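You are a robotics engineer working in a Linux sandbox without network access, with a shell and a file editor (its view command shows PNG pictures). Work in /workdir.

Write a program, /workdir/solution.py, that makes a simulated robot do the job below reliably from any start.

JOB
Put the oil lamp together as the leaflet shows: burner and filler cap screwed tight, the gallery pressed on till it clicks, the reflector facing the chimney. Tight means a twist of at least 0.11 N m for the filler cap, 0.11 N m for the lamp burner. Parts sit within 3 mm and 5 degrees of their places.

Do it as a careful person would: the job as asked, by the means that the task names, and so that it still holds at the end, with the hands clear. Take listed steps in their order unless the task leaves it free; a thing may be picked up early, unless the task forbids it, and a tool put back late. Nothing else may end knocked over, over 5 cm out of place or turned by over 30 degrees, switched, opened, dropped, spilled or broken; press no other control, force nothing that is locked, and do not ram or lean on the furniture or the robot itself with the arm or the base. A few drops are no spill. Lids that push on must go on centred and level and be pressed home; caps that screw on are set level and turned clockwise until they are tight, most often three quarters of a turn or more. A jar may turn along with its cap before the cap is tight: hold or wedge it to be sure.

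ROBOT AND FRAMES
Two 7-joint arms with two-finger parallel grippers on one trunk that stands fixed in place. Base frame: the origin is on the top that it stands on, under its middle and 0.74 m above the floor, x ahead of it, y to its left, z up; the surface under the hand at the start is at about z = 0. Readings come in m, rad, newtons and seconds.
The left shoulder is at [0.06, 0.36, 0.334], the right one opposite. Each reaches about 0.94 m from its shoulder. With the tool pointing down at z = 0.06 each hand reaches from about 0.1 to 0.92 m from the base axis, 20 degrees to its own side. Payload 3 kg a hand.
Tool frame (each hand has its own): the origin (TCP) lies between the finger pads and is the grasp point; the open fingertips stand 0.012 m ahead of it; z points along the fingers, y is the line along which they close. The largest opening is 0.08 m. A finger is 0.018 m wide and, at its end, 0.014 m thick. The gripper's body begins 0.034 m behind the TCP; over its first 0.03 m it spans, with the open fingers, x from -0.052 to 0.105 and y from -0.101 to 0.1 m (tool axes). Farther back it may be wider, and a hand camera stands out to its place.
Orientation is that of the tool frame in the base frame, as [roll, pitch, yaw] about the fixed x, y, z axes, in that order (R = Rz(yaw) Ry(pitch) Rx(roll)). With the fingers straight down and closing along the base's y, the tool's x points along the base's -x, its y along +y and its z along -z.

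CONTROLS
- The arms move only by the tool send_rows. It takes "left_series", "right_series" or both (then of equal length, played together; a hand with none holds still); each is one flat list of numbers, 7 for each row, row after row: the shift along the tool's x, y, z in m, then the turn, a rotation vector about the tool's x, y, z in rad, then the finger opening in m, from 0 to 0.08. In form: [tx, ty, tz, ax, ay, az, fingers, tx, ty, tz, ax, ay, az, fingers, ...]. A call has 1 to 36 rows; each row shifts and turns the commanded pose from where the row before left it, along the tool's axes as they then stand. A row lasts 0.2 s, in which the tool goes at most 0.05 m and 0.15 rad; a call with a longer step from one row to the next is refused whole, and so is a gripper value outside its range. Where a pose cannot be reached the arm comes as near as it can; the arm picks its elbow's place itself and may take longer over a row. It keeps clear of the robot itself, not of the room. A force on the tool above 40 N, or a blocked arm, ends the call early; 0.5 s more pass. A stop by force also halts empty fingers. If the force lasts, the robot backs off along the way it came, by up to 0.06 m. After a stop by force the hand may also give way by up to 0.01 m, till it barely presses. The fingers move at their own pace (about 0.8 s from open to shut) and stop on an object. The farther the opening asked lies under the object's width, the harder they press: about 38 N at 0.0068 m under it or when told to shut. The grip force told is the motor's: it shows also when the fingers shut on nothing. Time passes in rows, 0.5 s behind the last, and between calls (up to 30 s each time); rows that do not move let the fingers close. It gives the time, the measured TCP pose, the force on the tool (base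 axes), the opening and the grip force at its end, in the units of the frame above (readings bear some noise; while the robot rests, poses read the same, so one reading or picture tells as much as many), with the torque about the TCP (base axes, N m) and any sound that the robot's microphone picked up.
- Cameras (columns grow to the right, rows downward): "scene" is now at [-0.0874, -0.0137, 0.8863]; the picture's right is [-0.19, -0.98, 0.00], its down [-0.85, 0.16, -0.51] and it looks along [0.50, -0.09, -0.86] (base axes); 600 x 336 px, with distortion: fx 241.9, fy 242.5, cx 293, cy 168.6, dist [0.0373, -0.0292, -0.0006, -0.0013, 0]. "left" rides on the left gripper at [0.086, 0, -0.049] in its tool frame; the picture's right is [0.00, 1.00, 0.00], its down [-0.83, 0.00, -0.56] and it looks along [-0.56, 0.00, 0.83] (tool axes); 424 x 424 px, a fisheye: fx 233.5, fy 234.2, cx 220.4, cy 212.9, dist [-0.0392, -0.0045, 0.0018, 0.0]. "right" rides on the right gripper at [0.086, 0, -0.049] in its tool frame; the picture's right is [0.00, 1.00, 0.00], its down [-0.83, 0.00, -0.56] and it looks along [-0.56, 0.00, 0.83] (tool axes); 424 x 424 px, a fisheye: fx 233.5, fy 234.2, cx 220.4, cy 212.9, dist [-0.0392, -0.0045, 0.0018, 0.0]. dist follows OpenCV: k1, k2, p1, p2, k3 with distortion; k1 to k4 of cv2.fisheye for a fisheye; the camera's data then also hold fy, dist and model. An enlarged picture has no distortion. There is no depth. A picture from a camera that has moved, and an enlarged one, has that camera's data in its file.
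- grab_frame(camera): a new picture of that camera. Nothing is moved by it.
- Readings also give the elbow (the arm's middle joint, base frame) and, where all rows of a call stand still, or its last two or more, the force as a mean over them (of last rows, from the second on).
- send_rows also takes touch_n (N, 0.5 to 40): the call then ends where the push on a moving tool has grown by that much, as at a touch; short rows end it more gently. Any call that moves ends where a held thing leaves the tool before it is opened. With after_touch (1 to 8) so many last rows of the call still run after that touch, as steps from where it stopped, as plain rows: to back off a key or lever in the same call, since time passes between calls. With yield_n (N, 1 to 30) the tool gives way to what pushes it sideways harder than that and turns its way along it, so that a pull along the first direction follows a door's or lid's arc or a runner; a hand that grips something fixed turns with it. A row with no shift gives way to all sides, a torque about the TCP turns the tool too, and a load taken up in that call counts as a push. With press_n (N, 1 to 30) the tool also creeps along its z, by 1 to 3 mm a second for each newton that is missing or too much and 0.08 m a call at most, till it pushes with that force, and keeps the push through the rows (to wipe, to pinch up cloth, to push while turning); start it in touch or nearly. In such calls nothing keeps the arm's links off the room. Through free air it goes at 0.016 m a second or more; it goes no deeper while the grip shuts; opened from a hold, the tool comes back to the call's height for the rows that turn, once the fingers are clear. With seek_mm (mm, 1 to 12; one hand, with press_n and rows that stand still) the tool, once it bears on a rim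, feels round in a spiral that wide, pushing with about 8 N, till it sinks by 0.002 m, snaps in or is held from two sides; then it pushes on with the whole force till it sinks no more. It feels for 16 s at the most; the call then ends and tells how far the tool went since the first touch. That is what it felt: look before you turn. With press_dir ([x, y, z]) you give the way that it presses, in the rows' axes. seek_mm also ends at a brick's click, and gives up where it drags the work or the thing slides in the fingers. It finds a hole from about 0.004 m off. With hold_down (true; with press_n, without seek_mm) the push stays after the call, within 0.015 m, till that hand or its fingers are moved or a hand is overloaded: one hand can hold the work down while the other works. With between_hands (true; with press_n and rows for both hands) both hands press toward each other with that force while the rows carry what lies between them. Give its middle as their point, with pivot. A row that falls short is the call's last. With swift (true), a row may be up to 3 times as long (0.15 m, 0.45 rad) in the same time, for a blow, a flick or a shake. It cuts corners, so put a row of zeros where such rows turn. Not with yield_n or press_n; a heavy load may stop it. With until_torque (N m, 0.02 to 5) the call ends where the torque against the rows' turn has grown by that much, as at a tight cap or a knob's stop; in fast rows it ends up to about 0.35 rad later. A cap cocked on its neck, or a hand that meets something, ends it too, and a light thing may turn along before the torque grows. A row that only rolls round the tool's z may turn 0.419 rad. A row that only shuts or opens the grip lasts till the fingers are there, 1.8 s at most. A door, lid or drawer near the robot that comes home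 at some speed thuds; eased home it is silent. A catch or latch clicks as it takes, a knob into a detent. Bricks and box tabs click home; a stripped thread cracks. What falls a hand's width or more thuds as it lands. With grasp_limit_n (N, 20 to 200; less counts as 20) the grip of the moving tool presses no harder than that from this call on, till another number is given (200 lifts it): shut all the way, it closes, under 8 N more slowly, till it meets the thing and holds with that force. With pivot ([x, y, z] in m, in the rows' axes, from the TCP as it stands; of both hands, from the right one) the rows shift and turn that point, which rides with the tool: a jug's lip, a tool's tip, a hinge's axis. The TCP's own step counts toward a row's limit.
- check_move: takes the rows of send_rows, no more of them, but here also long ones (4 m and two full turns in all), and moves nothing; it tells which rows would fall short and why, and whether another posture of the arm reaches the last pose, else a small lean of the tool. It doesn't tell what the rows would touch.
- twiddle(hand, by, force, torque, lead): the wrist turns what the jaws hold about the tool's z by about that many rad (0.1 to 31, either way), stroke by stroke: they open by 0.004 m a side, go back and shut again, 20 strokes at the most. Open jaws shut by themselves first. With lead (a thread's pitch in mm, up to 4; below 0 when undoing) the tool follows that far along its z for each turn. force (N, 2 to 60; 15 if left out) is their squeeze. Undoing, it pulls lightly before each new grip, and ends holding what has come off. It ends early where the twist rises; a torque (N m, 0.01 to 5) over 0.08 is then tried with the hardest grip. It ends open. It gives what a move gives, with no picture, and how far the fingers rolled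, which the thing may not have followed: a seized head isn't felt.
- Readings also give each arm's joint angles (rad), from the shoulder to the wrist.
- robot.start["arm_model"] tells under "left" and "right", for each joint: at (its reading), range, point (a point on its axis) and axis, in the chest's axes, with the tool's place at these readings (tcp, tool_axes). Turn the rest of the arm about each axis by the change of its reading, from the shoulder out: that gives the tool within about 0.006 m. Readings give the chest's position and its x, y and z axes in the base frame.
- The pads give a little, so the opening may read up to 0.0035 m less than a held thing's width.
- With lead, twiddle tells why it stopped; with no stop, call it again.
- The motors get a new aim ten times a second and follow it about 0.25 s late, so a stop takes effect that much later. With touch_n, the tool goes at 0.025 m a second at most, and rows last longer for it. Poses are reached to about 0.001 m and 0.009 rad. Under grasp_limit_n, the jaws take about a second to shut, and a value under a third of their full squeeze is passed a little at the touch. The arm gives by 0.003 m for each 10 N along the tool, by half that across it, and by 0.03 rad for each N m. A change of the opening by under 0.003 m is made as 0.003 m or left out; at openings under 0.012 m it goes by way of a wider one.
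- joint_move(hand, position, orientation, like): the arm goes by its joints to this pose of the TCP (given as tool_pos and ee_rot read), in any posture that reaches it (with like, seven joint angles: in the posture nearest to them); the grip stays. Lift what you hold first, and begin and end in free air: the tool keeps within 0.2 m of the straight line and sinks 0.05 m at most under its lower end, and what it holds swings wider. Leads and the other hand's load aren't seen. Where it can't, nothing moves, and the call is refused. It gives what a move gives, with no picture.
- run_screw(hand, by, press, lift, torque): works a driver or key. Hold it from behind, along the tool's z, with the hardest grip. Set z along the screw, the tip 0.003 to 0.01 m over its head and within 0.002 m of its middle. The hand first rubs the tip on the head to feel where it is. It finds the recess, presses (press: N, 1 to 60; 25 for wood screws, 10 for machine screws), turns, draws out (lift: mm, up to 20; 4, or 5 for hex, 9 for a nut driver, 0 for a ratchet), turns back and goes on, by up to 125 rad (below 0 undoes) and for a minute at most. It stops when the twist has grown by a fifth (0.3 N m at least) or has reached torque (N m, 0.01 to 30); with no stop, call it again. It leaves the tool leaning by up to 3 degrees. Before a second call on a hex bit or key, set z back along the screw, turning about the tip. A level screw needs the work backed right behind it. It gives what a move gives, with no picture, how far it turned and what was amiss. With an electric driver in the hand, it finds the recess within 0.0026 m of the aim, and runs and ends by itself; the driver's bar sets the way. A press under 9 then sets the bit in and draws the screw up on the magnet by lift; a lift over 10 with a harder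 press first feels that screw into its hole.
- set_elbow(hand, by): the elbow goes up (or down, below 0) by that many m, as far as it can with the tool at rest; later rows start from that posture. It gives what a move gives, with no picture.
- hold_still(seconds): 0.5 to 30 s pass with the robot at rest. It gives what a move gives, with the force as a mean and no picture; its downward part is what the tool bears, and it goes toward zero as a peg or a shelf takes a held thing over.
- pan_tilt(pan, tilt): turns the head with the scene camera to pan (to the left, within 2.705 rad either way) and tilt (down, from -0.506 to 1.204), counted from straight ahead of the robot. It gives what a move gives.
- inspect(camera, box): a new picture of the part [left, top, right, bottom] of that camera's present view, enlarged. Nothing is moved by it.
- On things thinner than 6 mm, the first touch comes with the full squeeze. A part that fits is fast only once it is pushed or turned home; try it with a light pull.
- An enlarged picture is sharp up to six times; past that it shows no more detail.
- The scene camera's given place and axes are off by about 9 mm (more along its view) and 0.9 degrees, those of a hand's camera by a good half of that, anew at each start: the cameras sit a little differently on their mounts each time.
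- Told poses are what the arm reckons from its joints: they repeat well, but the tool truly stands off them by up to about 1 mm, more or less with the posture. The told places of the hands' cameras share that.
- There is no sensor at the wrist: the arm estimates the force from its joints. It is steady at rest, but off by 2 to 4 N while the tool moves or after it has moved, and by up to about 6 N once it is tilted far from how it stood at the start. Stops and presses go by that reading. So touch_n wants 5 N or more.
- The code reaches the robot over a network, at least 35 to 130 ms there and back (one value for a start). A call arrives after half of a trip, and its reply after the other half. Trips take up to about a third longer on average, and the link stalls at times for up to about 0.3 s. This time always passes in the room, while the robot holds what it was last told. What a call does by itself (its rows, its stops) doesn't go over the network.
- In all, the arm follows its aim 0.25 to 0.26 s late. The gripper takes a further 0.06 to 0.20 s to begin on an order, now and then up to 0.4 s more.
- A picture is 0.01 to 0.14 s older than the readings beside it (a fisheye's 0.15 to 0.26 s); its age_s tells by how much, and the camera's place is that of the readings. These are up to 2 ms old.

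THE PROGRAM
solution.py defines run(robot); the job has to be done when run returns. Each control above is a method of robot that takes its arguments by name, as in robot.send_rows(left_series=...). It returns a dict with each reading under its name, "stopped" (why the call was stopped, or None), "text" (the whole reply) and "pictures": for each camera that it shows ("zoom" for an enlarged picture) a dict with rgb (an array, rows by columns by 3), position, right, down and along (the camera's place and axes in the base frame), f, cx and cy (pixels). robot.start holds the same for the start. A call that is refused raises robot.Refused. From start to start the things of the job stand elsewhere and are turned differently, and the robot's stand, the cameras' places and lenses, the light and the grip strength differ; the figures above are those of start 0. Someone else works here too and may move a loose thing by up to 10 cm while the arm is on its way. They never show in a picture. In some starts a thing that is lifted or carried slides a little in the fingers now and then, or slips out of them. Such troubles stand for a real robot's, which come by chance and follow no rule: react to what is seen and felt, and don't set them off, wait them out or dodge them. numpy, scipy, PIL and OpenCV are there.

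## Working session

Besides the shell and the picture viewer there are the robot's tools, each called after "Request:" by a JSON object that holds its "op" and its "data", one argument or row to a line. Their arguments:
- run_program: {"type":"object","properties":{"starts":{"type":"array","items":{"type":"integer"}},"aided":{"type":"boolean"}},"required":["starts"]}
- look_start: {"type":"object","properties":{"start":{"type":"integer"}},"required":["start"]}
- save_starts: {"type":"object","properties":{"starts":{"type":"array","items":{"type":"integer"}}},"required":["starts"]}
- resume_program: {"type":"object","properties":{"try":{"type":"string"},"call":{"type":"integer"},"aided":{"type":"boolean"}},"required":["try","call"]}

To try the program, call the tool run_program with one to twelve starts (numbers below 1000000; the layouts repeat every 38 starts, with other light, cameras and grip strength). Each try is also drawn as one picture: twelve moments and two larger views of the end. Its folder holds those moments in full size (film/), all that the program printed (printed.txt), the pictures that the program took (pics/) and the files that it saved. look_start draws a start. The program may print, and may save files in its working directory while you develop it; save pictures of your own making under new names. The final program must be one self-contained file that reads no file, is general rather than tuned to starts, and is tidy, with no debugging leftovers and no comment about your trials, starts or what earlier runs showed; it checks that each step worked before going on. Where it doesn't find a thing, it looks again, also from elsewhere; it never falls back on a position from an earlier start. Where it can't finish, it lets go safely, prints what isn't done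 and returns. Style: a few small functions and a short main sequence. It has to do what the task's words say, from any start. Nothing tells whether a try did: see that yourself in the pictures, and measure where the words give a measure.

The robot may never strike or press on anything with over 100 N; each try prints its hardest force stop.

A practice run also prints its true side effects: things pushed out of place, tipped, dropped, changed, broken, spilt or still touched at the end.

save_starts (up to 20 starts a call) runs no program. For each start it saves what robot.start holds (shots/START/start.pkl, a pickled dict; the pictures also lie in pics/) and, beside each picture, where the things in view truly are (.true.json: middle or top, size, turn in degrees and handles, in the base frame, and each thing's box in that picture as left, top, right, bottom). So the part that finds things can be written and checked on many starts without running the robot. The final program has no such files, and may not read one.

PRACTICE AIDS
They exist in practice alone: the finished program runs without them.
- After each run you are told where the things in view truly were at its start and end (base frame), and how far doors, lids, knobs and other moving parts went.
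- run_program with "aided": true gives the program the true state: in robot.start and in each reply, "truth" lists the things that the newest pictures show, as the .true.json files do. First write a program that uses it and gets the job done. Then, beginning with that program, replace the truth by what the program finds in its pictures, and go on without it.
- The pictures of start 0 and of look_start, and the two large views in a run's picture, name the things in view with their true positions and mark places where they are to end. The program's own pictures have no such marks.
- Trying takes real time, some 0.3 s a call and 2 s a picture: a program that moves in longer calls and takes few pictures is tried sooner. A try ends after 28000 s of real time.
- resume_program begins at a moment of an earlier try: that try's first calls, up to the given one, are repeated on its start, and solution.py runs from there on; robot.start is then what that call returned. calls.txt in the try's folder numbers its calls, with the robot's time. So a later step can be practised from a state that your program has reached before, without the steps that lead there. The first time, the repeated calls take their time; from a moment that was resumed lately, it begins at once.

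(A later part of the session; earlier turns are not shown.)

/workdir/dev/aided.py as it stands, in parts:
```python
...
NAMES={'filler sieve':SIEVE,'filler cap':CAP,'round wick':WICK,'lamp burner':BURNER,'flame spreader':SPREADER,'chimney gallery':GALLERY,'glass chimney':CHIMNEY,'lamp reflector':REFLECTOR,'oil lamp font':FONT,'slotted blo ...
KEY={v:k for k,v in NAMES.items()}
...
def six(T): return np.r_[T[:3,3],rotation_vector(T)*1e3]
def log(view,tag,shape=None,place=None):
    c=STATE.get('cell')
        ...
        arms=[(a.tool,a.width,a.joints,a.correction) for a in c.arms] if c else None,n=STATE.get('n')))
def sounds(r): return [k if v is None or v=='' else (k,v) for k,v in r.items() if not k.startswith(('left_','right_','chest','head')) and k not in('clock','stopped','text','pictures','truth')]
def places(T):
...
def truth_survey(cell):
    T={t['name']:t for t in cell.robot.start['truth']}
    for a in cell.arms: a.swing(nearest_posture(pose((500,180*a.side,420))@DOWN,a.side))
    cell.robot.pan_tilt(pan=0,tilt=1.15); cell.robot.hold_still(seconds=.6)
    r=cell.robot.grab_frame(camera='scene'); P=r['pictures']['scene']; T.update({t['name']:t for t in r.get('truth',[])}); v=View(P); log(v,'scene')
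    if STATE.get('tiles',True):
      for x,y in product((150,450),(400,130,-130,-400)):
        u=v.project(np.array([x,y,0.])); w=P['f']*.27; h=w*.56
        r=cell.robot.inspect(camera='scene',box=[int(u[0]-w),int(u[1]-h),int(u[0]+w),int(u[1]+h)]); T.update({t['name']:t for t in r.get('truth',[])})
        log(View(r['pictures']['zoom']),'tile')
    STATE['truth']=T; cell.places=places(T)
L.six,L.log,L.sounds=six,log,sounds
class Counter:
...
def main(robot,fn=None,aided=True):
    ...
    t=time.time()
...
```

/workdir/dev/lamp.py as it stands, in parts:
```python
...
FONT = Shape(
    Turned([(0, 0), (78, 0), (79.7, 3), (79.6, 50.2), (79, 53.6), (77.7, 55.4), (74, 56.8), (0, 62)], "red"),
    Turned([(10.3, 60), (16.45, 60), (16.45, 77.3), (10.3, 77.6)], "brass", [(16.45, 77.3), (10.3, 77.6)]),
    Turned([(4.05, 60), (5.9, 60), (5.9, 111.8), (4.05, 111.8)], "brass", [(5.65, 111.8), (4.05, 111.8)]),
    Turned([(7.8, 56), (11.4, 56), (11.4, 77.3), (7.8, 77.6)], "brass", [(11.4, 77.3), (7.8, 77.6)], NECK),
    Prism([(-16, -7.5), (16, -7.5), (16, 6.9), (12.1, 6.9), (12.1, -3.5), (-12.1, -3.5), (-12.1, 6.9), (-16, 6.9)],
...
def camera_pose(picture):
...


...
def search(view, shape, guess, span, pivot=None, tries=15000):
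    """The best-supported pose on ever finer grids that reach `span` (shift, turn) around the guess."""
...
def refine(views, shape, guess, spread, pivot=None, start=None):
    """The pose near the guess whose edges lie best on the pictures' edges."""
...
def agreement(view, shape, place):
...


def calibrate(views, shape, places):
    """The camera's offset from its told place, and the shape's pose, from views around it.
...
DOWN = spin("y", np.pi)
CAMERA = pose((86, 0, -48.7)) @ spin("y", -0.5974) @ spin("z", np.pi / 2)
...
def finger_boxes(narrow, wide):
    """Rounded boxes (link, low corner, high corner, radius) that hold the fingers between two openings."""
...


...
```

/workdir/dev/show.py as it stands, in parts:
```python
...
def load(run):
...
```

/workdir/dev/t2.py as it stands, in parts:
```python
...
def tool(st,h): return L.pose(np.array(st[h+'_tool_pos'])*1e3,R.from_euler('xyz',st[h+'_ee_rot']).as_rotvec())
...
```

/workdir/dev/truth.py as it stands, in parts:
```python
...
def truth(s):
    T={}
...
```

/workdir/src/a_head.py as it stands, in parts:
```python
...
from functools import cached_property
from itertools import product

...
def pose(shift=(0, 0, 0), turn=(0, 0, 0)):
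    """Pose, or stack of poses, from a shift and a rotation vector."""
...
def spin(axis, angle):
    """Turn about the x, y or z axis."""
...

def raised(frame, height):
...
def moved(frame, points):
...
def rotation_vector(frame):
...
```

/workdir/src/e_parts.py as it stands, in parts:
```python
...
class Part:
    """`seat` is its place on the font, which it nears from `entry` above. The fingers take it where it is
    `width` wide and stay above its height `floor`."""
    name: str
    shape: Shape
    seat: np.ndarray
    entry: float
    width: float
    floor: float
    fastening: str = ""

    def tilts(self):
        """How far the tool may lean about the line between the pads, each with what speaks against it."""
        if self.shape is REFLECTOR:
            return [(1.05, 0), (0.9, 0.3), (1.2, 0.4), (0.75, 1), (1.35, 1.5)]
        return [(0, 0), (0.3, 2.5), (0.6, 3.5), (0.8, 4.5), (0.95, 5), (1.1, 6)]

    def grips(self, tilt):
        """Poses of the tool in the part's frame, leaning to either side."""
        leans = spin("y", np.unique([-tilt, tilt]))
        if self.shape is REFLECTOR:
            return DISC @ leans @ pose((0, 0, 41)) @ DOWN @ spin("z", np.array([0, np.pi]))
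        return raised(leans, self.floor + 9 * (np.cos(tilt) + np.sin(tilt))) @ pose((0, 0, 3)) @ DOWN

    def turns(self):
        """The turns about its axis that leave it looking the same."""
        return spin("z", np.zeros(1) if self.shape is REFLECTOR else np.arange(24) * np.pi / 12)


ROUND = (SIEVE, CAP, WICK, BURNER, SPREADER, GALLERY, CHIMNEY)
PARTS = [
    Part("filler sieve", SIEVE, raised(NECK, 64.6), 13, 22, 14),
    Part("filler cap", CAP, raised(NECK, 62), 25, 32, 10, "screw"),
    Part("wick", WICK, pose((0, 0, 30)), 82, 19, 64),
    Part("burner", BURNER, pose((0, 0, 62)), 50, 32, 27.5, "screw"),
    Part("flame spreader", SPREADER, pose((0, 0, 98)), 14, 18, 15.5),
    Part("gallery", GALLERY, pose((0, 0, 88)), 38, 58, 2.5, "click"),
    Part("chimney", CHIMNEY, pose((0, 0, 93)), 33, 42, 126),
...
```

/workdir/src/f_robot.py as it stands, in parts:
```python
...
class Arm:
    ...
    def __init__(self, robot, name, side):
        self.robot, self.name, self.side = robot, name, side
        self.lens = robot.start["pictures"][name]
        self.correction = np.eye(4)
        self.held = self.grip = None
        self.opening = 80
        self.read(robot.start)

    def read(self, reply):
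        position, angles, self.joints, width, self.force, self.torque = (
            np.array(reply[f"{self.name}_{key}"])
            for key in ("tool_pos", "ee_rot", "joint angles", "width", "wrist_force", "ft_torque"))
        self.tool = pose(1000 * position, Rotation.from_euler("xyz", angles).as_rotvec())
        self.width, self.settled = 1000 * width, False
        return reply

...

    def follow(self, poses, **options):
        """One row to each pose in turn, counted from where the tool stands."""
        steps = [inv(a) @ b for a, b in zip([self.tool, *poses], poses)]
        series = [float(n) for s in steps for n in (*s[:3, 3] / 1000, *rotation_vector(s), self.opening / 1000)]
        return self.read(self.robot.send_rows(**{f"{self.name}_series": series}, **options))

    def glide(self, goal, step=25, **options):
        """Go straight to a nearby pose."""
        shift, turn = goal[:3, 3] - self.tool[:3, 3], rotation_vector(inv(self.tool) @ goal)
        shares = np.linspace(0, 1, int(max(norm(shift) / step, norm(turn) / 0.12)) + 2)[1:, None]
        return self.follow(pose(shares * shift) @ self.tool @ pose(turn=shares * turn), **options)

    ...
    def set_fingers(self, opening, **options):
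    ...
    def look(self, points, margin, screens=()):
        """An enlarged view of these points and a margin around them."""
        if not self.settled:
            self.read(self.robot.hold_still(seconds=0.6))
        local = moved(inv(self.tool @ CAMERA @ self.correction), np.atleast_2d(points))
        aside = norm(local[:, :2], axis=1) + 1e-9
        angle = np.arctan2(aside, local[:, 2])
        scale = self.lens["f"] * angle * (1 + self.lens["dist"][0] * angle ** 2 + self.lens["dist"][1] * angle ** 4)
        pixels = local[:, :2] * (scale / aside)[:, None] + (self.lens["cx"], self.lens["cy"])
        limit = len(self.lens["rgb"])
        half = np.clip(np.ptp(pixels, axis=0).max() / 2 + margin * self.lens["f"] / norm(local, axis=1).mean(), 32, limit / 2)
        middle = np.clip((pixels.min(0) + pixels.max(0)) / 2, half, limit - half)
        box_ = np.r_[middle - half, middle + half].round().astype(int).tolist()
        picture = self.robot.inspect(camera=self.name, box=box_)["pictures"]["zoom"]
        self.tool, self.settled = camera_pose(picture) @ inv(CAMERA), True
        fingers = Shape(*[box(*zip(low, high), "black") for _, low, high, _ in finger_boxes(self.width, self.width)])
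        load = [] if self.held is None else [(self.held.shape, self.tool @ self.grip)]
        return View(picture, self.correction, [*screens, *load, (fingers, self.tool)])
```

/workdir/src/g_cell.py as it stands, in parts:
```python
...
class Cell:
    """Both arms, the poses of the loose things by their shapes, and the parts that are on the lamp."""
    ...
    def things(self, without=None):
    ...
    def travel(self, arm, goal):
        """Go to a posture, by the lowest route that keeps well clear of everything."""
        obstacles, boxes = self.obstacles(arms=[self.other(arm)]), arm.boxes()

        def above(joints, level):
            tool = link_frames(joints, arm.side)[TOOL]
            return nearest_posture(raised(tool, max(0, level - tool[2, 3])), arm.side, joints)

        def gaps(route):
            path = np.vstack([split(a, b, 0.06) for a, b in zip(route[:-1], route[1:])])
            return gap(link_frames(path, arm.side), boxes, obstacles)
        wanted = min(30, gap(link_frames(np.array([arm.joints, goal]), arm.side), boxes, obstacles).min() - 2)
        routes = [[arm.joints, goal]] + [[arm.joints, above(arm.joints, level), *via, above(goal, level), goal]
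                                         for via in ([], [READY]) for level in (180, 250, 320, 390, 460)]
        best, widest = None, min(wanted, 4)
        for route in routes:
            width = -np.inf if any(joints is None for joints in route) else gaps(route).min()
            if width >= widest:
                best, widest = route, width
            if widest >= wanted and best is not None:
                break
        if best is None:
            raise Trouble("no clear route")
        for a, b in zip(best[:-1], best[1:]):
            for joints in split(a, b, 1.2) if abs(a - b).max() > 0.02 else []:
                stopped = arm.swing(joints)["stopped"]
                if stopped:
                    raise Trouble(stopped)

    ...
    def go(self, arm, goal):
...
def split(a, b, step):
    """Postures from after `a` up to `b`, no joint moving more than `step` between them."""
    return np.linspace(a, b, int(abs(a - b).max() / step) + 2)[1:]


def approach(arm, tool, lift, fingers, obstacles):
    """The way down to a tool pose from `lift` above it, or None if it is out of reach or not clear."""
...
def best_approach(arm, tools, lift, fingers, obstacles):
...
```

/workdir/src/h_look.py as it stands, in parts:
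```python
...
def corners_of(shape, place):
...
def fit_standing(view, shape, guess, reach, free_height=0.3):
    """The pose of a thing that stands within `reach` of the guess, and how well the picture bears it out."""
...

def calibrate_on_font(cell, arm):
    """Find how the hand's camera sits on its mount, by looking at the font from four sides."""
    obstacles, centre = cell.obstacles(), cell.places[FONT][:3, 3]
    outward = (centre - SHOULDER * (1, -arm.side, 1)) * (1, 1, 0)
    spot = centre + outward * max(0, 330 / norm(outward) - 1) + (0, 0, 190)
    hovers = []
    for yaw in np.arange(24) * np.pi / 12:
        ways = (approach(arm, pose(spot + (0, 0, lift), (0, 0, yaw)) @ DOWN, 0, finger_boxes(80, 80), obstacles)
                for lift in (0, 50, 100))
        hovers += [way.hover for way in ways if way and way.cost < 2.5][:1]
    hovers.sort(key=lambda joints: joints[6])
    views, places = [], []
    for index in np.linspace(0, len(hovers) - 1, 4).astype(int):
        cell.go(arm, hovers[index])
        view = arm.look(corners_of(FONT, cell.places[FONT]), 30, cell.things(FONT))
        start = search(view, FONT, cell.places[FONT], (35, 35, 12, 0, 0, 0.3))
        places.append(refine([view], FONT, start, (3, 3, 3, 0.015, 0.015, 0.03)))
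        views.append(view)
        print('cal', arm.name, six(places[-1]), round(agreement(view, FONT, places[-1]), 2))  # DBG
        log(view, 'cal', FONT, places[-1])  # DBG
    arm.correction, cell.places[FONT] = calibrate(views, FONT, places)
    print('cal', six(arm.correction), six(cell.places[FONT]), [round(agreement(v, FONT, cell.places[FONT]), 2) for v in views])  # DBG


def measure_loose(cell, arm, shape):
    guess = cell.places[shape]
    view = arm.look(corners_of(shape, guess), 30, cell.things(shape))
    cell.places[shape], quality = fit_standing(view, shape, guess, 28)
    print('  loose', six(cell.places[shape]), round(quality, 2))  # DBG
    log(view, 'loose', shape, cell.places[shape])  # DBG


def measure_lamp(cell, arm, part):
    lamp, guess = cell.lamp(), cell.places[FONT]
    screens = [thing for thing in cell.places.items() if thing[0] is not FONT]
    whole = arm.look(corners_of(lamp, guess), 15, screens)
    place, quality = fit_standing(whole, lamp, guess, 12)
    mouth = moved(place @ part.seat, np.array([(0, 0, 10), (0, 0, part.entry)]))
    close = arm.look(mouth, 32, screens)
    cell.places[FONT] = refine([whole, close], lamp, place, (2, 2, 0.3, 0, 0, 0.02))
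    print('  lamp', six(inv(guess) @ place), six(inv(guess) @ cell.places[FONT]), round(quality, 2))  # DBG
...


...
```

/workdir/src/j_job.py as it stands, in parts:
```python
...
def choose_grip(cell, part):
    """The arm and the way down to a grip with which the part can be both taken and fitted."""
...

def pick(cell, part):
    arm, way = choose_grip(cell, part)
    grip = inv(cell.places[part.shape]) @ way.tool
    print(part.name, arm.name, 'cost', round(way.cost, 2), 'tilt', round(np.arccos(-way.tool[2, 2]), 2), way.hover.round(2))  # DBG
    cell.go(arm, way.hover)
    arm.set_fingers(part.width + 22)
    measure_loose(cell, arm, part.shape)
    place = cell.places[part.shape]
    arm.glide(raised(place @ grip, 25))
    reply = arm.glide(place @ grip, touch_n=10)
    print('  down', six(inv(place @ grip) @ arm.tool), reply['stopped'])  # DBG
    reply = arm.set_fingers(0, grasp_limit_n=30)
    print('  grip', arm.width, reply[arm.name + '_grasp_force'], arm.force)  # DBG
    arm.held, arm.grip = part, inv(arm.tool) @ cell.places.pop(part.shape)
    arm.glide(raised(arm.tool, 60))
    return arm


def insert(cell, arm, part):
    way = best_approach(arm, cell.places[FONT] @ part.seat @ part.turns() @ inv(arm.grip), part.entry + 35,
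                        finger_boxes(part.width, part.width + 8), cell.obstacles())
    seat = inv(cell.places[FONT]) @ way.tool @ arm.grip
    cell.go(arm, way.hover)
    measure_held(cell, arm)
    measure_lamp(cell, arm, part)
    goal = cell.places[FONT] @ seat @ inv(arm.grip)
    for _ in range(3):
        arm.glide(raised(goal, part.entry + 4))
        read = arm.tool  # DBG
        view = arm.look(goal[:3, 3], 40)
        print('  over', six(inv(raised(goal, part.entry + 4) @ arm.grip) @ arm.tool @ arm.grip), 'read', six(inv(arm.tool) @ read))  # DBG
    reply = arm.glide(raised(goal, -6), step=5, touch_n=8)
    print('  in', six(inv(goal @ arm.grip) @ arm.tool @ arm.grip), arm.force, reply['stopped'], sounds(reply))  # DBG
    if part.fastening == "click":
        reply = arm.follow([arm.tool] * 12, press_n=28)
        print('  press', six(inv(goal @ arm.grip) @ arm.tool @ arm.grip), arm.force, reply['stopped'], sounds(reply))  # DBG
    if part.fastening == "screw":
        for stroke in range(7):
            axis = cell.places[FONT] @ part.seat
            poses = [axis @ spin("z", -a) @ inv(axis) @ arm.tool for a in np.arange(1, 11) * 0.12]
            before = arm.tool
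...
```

View /workdir/pics/a.png

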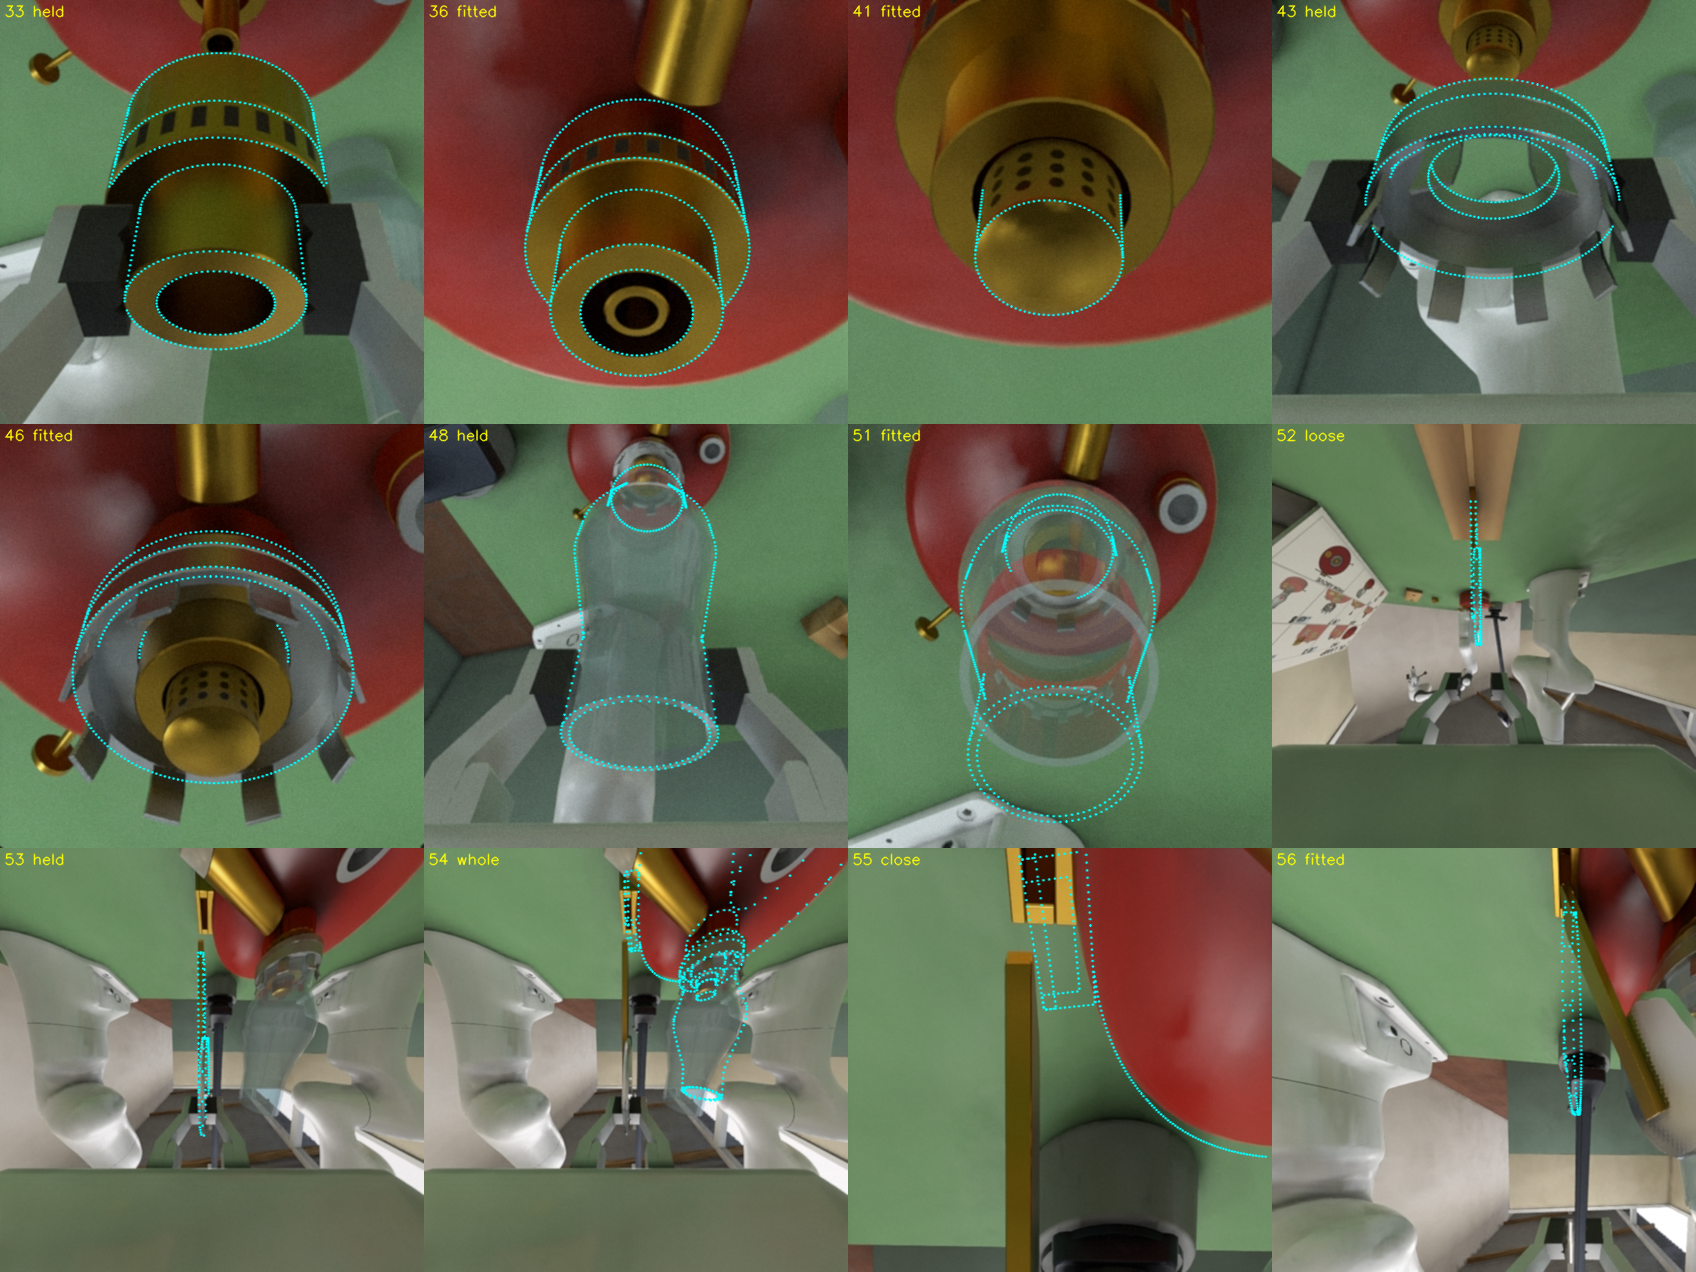

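```bash
cd /workdir && python3 - <<'EOF'
s=open('src/f_robot.py').read()
a=s.index('    def follow'); b=s.index('    def glide')
s=s[:a]+'''    def follow(self, poses, **options):
        """One row to each pose in turn, counted from where the tool stands."""
        steps = [inv(a) @ b for a, b in zip([self.tool, *poses], poses)]
        series = [float(n) for s in steps for n in (*s[:3, 3] / 1000, *rotation_vector(s), self.opening / 1000)]
        reply = self.read(self.robot.send_rows(**{f"{self.name}_series": series}, **options))
        self.short = norm(self.tool[:3, 3] - poses[-1][:3, 3])
        if not reply["stopped"] and "press_n" not in options and self.short < 3:
            self.tool = poses[-1]
        return reply

'''+s[b:]
s=s.replace('''        self.tool = pose(1000 * position, Rotation''','''        self.told = 1000 * position
        self.tool = pose(self.told + self.bias, Rotation''')
s=s.replace('''        self.opening = 80
''','''        self.opening, self.short = 80, 0
        self.bias, self.looks = np.zeros(3), 0
''')
s=s.replace('''        self.tool, self.settled = camera_pose(picture) @ inv(CAMERA), True
''','''        self.tool, self.settled, self.looks = camera_pose(picture) @ inv(CAMERA), True, self.looks + 1
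        self.bias += (self.tool[:3, 3] - self.told - self.bias) / self.looks
''')
s=s.replace("seconds=0.6","seconds=0.5")
open('src/f_robot.py','w').write(s)
s=open('src/g_cell.py').read()
s=s.replace("for joints in split(a, b, 1.2) if abs(a - b).max() > 0.02 else []:","for joints in split(a, b, (1.5, 1.2, 1.5, 1.2, 1.5, 1.5, 6)) if abs(a - b).max() > 0.02 else []:")
s=s.replace("int(abs(a - b).max() / step) + 2","int(np.max(abs(a - b) / step)) + 2").replace("split(a, b, 0.06)","split(a, b, (0.05, 0.05, 0.05, 0.05, 0.1, 0.1, 0.2))")
open('src/g_cell.py','w').write(s)

s=open('src/h_look.py').read()
a=s.index('def calibrate_on_font'); b=s.index('def measure_loose')
s=s[:a]+'''def calibrate_on_font(cell, arm):
    """Find how the hand's camera sits on its mount, by looking at the font from three sides."""
    obstacles, centre = cell.obstacles(), cell.places[FONT][:3, 3]
    hovers = []
    for yaw in np.arange(18) * np.pi / 9:
        tools = (pose(centre, (0, 0, yaw)) @ pose((x, y, z)) @ DOWN for z in (180, 240, 300) for x in (-20, 30, 80)
                 for y in (-60 * np.cos(2 * yaw), 60))
        ways = (approach(arm, tool, 0, finger_boxes(80, 80), obstacles) for tool in tools)
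        hovers += islice((way.hover for way in ways if way and way.cost < 1.5), 1)
    hovers.sort(key=lambda joints: joints[6])
    views, places = [], []
    for index in np.linspace(1, len(hovers) - 2, 3).astype(int):
        cell.go(arm, hovers[index])
        view = arm.look(corners_of(FONT, cell.places[FONT]), 25, cell.things(FONT))
        start = search(view, FONT, cell.places[FONT], (30, 30, 10, 0, 0, 0.2))
        places.append(refine([view], FONT, start, (3, 3, 3, 0.015, 0.015, 0.03)))
        views.append(view)
        print('cal', arm.name, arm.tool[:3, 3], six(places[-1]), round(agreement(view, FONT, places[-1]), 2))  # DBG
        log(view, 'cal', FONT, places[-1])  # DBG
    arm.correction, cell.places[FONT] = calibrate(views, FONT, places)
    print('cal', six(arm.correction), six(cell.places[FONT]), [round(agreement(v, FONT, cell.places[FONT]), 2) for v in views])  # DBG


'''+s[b:]
a=s.index('def measure_lamp')
s=s[:a]+'''def measure_mouth(cell, arm, part):
    """Measure the lamp where the part is to go."""
    lamp, guess = cell.lamp(), cell.places[FONT]
    pivot = raised(guess @ part.seat, part.entry)
    view = arm.look(moved(pivot, np.array([(0, 0, 0), (0, 0, 10 - part.entry)])), 40, cell.places.items() - {FONT})
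    start = search(view, lamp, guess, (6, 6, 0, 0, 0, 0), pivot)
    cell.places[FONT] = refine([view], lamp, guess, (3, 3, 0.3, 0, 0, 0.01), pivot, start)
    print('  mouth', six(inv(pivot) @ cell.places[FONT] @ inv(guess) @ pivot), round(agreement(view, lamp, cell.places[FONT]), 2))  # DBG
    log(view, 'close', lamp, cell.places[FONT])  # DBG


def measure_held(cell, arm):
    """Measure how the part sits in the fingers, where it may have slid."""
    shape = arm.held.shape
    view = arm.look(corners_of(shape, arm.tool @ arm.grip), 8)
    guess = arm.tool @ arm.grip
    firm = refine([view], shape, guess, (0.4, 0.3, 0.4, 0.005, 0.004, 0.005), arm.tool)
    slid = refine([view], shape, guess, (2, 0.3, 6, 0.005, 0.06, 0.005), arm.tool,
                  search(view, shape, guess, (3, 0, 9, 0, 0.1, 0), arm.tool))
    place = slid if agreement(view, shape, slid) > agreement(view, shape, firm) + 0.05 else firm
    for p in (firm, slid): print('  held', six(inv(arm.tool) @ p @ inv(guess) @ arm.tool), (inv(arm.tool) @ p)[:3, 3].round(2), round(agreement(view, shape, p), 2))  # DBG
    arm.grip = inv(arm.tool) @ place
    log(view, 'held', shape, place)  # DBG


def measure_fitted(cell, arm, part):
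    """Pose of a part on the lamp, counted from its seat."""
    seat = cell.places[FONT] @ part.seat
    view = arm.look(corners_of(part.shape, seat), 15, cell.things(part.shape))
    start = search(view, part.shape, seat, (2, 2, 12, 0, 0, 0))
    place = refine([view], part.shape, seat, (0.7, 0.7, 5, 0.02, 0.02, 0.02 * (part.shape not in ROUND)), start=start)
    print('  fitted', six(inv(seat) @ place), round(agreement(view, part.shape, place), 2))  # DBG
    log(view, 'fitted', part.shape, place)  # DBG
    lamp, guess = cell.lamp(), cell.places[FONT]
    view = arm.look(corners_of(FONT, guess), 12, [t for t in cell.things(FONT)])
    cell.places[FONT], quality = fit_standing(view, FONT, guess, 10)
    print('  lamp', six(inv(guess) @ cell.places[FONT]), round(quality, 2))  # DBG
    log(view, 'whole', FONT, cell.places[FONT])  # DBG
    return inv(seat) @ place


'''
s=s.replace("cell.places.items() - {FONT}","[t for t in cell.places.items() if t[0] is not FONT]")
open('src/h_look.py','w').write(s)
s=open('src/a_head.py').read().replace("import product","import islice, product")
open('src/a_head.py','w').write(s)

s=open('src/j_job.py').read()
a=s.index('def pick')
s=s[:a]+'''def pick(cell, part):
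    arm, way = choose_grip(cell, part)
    grip = inv(cell.places[part.shape]) @ way.tool
    print(part.name, arm.name, 'cost', round(way.cost, 2), 'tilt', round(np.arccos(-way.tool[2, 2]), 2), way.hover.round(2))  # DBG
    cell.go(arm, way.hover)
    measure_loose(cell, arm, part.shape)
    place = cell.places[part.shape]
    arm.opening = min(80, part.width + 22)
    arm.glide(raised(place @ grip, 28), step=9)
    reply = arm.glide(place @ grip, touch_n=10)
    if reply['stopped']: print('  down', six(inv(place @ grip) @ arm.tool), reply['stopped'])  # DBG
    reply = arm.set_fingers(0, grasp_limit_n=30)
    print('  grip', arm.width, reply[arm.name + '_grasp_force'], arm.force)  # DBG
    arm.held, arm.grip = part, inv(arm.tool) @ cell.places.pop(part.shape)
    arm.glide(raised(arm.tool, 60))
    return arm


def insert(cell, arm, part):
    way = best_approach(arm, cell.places[FONT] @ part.seat @ part.turns() @ inv(arm.grip), part.entry + 35,
                        finger_boxes(part.width, part.width + 8), cell.obstacles())
    seat = inv(cell.places[FONT]) @ way.tool @ arm.grip
    cell.go(arm, way.hover)
    measure_held(cell, arm)
    measure_mouth(cell, arm, part)
    goal = cell.places[FONT] @ seat @ inv(arm.grip)

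    def off():
        return ((arm.tool - goal) @ arm.grip)[:3, 3]
    arm.glide(raised(goal, part.entry + 4))
    arm.look(goal[:3, 3], 40)
    print('  over', off())  # DBG
    reply = arm.glide(raised(arm.tool, -part.entry - 10), step=5, touch_n=8)
    print('  in', STATE['n'], off(), arm.force, sounds(reply))  # DBG
    if off()[2] > part.rest + 2.5:
        reply = arm.follow([arm.tool] * 5, press_n=10, seek_mm=4, press_dir=(-arm.tool[2, :3]).tolist())
        print('  seek', STATE['n'], off(), arm.force, sounds(reply), reply['clock'])  # DBG
    checkpoint(cell, goal)  # DBG
    if part.fastening == "click":
        reply = arm.follow([arm.tool] * 8, press_n=28)
        print('  press', off(), arm.force, sounds(reply))  # DBG
    if part.fastening == "screw":
        for stroke in range(7):
            before = arm.tool
            reply = arm.follow([arm.tool @ spin("z", a) for a in np.arange(1, 9) * 0.2], press_n=5, until_torque=0.2)
            print('  turn', six(inv(before) @ arm.tool), off(), arm.force, arm.torque, sounds(reply))  # DBG
            if reply['stopped']:
                break
            arm.set_fingers(part.width + 8)
            arm.follow([arm.tool @ spin("z", -a) for a in np.arange(1, 5) * 0.4])
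            arm.set_fingers(0, grasp_limit_n=200)
    arm.set_fingers(part.width + 8)
    arm.held = None
    cell.fitted.append(part)
    arm.glide(raised(arm.tool, 60))
    measure_fitted(cell, arm, part)
    checkpoint(cell)  # DBG


def run(robot):
    cell = Cell(robot)
    survey(cell)
    for arm in cell.arms:
        calibrate_on_font(cell, arm)
    checkpoint(cell)  # DBG
    for part in PARTS:
        insert(cell, pick(cell, part), part)
'''
open('src/j_job.py','w').write(s)
s=open('src/e_parts.py').read()
s=s.replace('''    fastening: str = ""
''','''    fastening: str = ""
    rest: float = 0
''').replace('25, 32, 10, "screw")','25, 32, 10, "screw", 6)').replace('50, 32, 27.5, "screw")','50, 32, 27.5, "screw", 6)').replace('38, 58, 2.5, "click")','38, 58, 2.5, "click", 4)')
open('src/e_parts.py','w').write(s)
s=open('dev/aided.py').read()
s=s.replace("def sounds(r): return [k if v is None or v=='' else (k,v) for k,v in r.items() if not k.startswith(('left_','right_','chest','head'))","def sounds(r): return [k if v is None or v=='' else (k,str(v)[:200].split('; the commanded')[0]) for k,v in r.items() if 'joints allow' not in k and not k.startswith(('left_','right_','chest','head'))")
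s=s.replace("L.six,L.log,L.sounds=six,log,sounds","""CHECK={}
def checkpoint(c,extra=None):
    CHECK[STATE['n']]=dict(places={KEY[s]:p for s,p in c.places.items()},fitted=[p.name for p in c.fitted],extra=extra,
        arms=[dict(correction=a.correction,bias=a.bias.copy(),looks=a.looks,grip=a.grip,opening=a.opening,held=a.held and a.held.name) for a in c.arms])
    pickle.dump(CHECK,open('check.pkl','wb')); print('  @',STATE['n'])
def restore(robot,run,n):
    import glob
    k=pickle.load(open(glob.glob(f'/workdir/runs/{run:03d}_*')[0]+'/check.pkl','rb'))[n]; P={p.name:p for p in PARTS}
    robot.start={**robot.start,'pictures':pickle.load(open('/workdir/shots/0/start.pkl','rb'))['pictures']}; STATE['n']=n
    c=Cell(robot); c.places={NAMES[s]:p for s,p in k['places'].items()}; c.fitted=[P[x] for x in k['fitted']]
    for a,d in zip(c.arms,k['arms']): a.__dict__.update(d); a.held=P.get(d['held']); a.read(robot.start)
    return c,k['extra']
L.six,L.log,L.sounds,L.checkpoint,L.STATE=six,log,sounds,checkpoint,STATE""")
s=s.replace("""    T={t['name']:t for t in cell.robot.start['truth']}
""","""    import truth; T=truth.truth(STATE['start']%38) if 'truth' not in cell.robot.start else {t['name']:t for t in cell.robot.start['truth']}
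""")
open('dev/aided.py','w').write(s)
EOF
cat > solution.py <<'EOF'
import sys; sys.path.insert(0,'/workdir/dev')
import aided
def run(robot): aided.main(robot)
EOF
python3 dev/build.py; python3 -c "import solution"
```

```text
(no output)
```

Request:
{"op": "run_program", "data": {
  "starts": [13,35],
  "aided": true
}}

```text
start 13: the program ran to its end; ended at 142 s after 96 calls; force stops 0; side effects: none; picture: runs/012_start13/film.png
truly, at the start (base frame, m): oil lamp font middle [0.298, 0.01, 0.056], turned 82.0 degrees; filler sieve middle [0.461, 0.296, 0.011], turned -144.0 degrees; round wick middle [0.28, 0.295, 0.045], turned -87.0 degrees; flame spreader middle [0.543, 0.251, 0.014], turned 100.0 degrees; glass chimney middle [0.224, -0.273, 0.075], turned 35.0 degrees; lamp reflector middle [0.403, -0.257, 0.097], turned -74.0 degrees; filler cap middle [0.367, 0.179, 0.013], turned 149.0 degrees; lamp burner middle [0.268, 0.465, 0.022], turned 48.0 degrees; chimney gallery middle [0.272, -0.15, 0.013], turned 57.0 degrees; lamp leaflet middle [0.587, -0.105, 0.133], turned -91.0 degrees; lamp parts rack middle [0.284, 0.225, 0.008], turned -87.0 degrees; slotted block middle [0.406, -0.256, 0.018], turned -74.0 degrees
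truly, at the end (base frame, m): oil lamp font middle [0.298, 0.01, 0.056], turned 82.0 degrees; filler sieve middle [0.315, 0.075, 0.076], turned -158.0 degrees; round wick middle [0.28, 0.295, 0.045], turned -87.0 degrees; flame spreader middle [0.543, 0.251, 0.014], turned 100.0 degrees; glass chimney middle [0.224, -0.273, 0.075], turned 35.0 degrees; lamp reflector middle [0.403, -0.257, 0.097], turned -74.0 degrees; filler cap middle [0.315, 0.076, 0.084], turned 180.0 degrees; lamp burner middle [0.268, 0.465, 0.022], turned 48.0 degrees; chimney gallery middle [0.272, -0.15, 0.013], turned 57.0 degrees; lamp parts rack middle [0.284, 0.225, 0.008], turned -87.0 degrees; lamp leaflet middle [0.587, -0.105, 0.133], turned -91.0 degrees; slotted block middle [0.406, -0.256, 0.018], turned -74.0 degrees
 ] [('stopped in row 5 (right hand)', 'the force on the tool changed by as much as was asked')]
  seek 81 [-0.43  1.45  8.97] [-0.1  1.5  2.1] [('the right tool went since the first touch', '[-0.0008, 0.0011, -0.0059]'), ('stopped in row 5 (right hand)', 'it sank and bears again, or is held from two sides')] 122.2
  @ 81
  turn [   1.24   -0.9     0.58    9.78    0.59 1608.91] [ 1.28 -0.15  8.36] [3.2 0.  5.6] [-0.49 -0.41 -0.16] []
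  turn [  -0.35    0.41    2.2    -2.4     0.76 1598.02] [0.73 0.05 6.16] [ 2.1 -0.3  4.3] [-0.4  -0.4  -0.08] []
  turn [ -0.32   0.3    1.2   -3.29  -7.44 592.  ] [0.23 0.92 4.96] [0.7 0.9 1.7] [-0.08 -0.07 -0.01] [('stopped in row 4 (right hand)', 'the torque grew by the amount asked')]
  fitted [  0.6   -0.02   7.47   2.81 -13.09   0.  ] 0.86
  lamp [-0.68 -0.04  0.14  0.    0.   -5.1 ] 0.85
  @ 95
wick right cost 0.05 tilt 0.0 [ 1.19  0.66  0.07  1.63 -0.05  0.86 -0.61]
Traceback (most recent call last):
  File "/workdir/dev/aided.py", line 66, in main
    try: (fn or L.run)(Counter(robot))
         ~~~~~~~~~~~~~^^^^^^^^^^^^^^^^
  File "/workdir/dev/lamp.py", line 936, in run
    insert(cell, pick(cell, part), part)
                 ~~~~^^^^^^^^^^^^
  File "/workdir/dev/lamp.py", line 874, in pick
    cell.go(arm, way.hover)
    ~~~~~~~^^^^^^^^^^^^^^^^
  File "/workdir/dev/lamp.py", line 732, in go
    self.travel(arm, goal)
    ~~~~~~~~~~~^^^^^^^^^^^
  File "/workdir/dev/lamp.py", line 722, in travel
    stopped = arm.swing(joints)["stopped"]
              ~~~~~~~~~^^^^^^^^
  File "/workdir/dev/lamp.py", line 633, in swing
    return self.read(self.robot.joint_move(
                     ~~~~~~~~~~~~~~~~~~~~~^
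  File "/workdir/dev/aided.py", line 57, in g
    try: return f(**a)
                ~^^^^^
Refused: it found no way there; nothing moved
real 475 cpu 20 calls 96 {'joint_move': (27, 214), 'pan_tilt': (1, 5), 'hold_still': (15, 44), 'grab_frame': (1, 2), 'inspect': (26, 41), 'send_rows': (26, 150)}

start 35: the program ran to its end; ended at 279 s after 175 calls; force stops 3, the hardest at 40 N; side effects: none; picture: runs/012_start35/film.png
truly, at the start (base frame, m): oil lamp font middle [0.388, -0.008, 0.056], turned 109.0 degrees; filler sieve middle [0.322, 0.184, 0.011], turned -86.0 degrees; round wick middle [0.37, 0.4, 0.045], turned -90.0 degrees; flame spreader middle [0.213, 0.161, 0.014], turned 149.0 degrees; glass chimney middle [0.162, -0.092, 0.075], turned 48.0 degrees; lamp reflector middle [0.392, -0.207, 0.097], turned -77.0 degrees; filler cap middle [0.106, 0.1, 0.013], turned 74.0 degrees; lamp burner middle [0.475, 0.314, 0.022], turned 102.0 degrees; chimney gallery middle [0.221, -0.295, 0.013], turned 126.0 degrees; lamp leaflet middle [0.657, 0.001, 0.133], turned -103.0 degrees; lamp parts rack middle [0.37, 0.33, 0.008], turned -90.0 degrees; slotted block middle [0.395, -0.206, 0.018], turned -77.0 degrees
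truly, at the end (base frame, m): oil lamp font middle [0.387, -0.008, 0.056], turned 110.0 degrees; filler sieve middle [0.37, 0.058, 0.076], turned -144.0 degrees; round wick middle [0.39, 0.005, 0.071], turned 130.0 degrees; flame spreader middle [0.39, 0.004, 0.112], turned 125.0 degrees; glass chimney middle [0.162, -0.092, 0.075], turned 48.0 degrees; lamp reflector middle [0.392, -0.207, 0.097], turned -77.0 degrees; filler cap middle [0.37, 0.058, 0.085], turned 111.0 degrees; lamp burner middle [0.477, 0.315, 0.022], turned 102.0 degrees; chimney gallery middle [0.221, -0.295, 0.013], turned 126.0 degrees; lamp leaflet middle [0.657, 0.001, 0.133], turned -103.0 degrees
gs are from after the stop)')]
  fitted [ 0.8   0.78 -7.53 -7.24 -6.66  0.  ] 0.25
  lamp [0.42 0.09 0.16 0.   0.   5.55] 0.82
  @ 150
flame spreader right cost 0.05 tilt 0.0 [ 1.23  0.4   0.05  2.24 -0.04  0.5  -0.5 ]
  loose [ 214.36  162.2    -0.05    0.      0.   2600.54] 0.89
  grip 17.0 31.9 [-0.3  1.1  3. ]
  held [-0.51 -0.21 -0.53  2.04 -1.29 -0.  ] [-0.54 -0.26 26.97] 0.6
  held [-0.26 -0.41 -1.06 -3.12  9.71  0.02] [ 0.   -0.32 26.43] 0.77
  mouth [-0.17 -0.41  0.19  0.    0.    2.46] 0.43
  over [ 0.36  0.23 17.62]
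  in 166 [ 1.05  0.5  -0.14] [ 1.4 -0.1  1.5] [('stops so far', '3, the hardest at 40 N'), ('stopped in row 5 (right hand)', 'the force on the tool changed by as much as was asked')]
  @ 166
  fitted [  0.05  -0.44  -0.34  -2.14 -17.07  -0.  ] 0.92
  lamp [ 0.27  0.58 -0.2   0.    0.    2.35] 0.88
  @ 171
gallery left cost 0.55 tilt 0.0 [ 1.24  0.73  0.1   1.7  -0.1   0.72 -1.12]
Traceback (most recent call last):
  File "/workdir/dev/aided.py", line 66, in main
    try: (fn or L.run)(Counter(robot))
         ~~~~~~~~~~~~~^^^^^^^^^^^^^^^^
  File "/workdir/dev/lamp.py", line 936, in run
    insert(cell, pick(cell, part), part)
                 ~~~~^^^^^^^^^^^^
  File "/workdir/dev/lamp.py", line 874, in pick
    cell.go(arm, way.hover)
    ~~~~~~~^^^^^^^^^^^^^^^^
  File "/workdir/dev/lamp.py", line 732, in go
    self.travel(arm, goal)
    ~~~~~~~~~~~^^^^^^^^^^^
  File "/workdir/dev/lamp.py", line 722, in travel
    stopped = arm.swing(joints)["stopped"]
              ~~~~~~~~~^^^^^^^^
  File "/workdir/dev/lamp.py", line 633, in swing
    return self.read(self.robot.joint_move(
                     ~~~~~~~~~~~~~~~~~~~~~^
  File "/workdir/dev/aided.py", line 57, in g
    try: return f(**a)
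                ~^^^^^
Refused: it found no way there; nothing moved
real 880 cpu 37 calls 175 {'joint_move': (54, 388), 'pan_tilt': (1, 5), 'hold_still': (27, 73), 'grab_frame': (1, 3), 'inspect': (44, 74), 'send_rows': (48, 301)}
```

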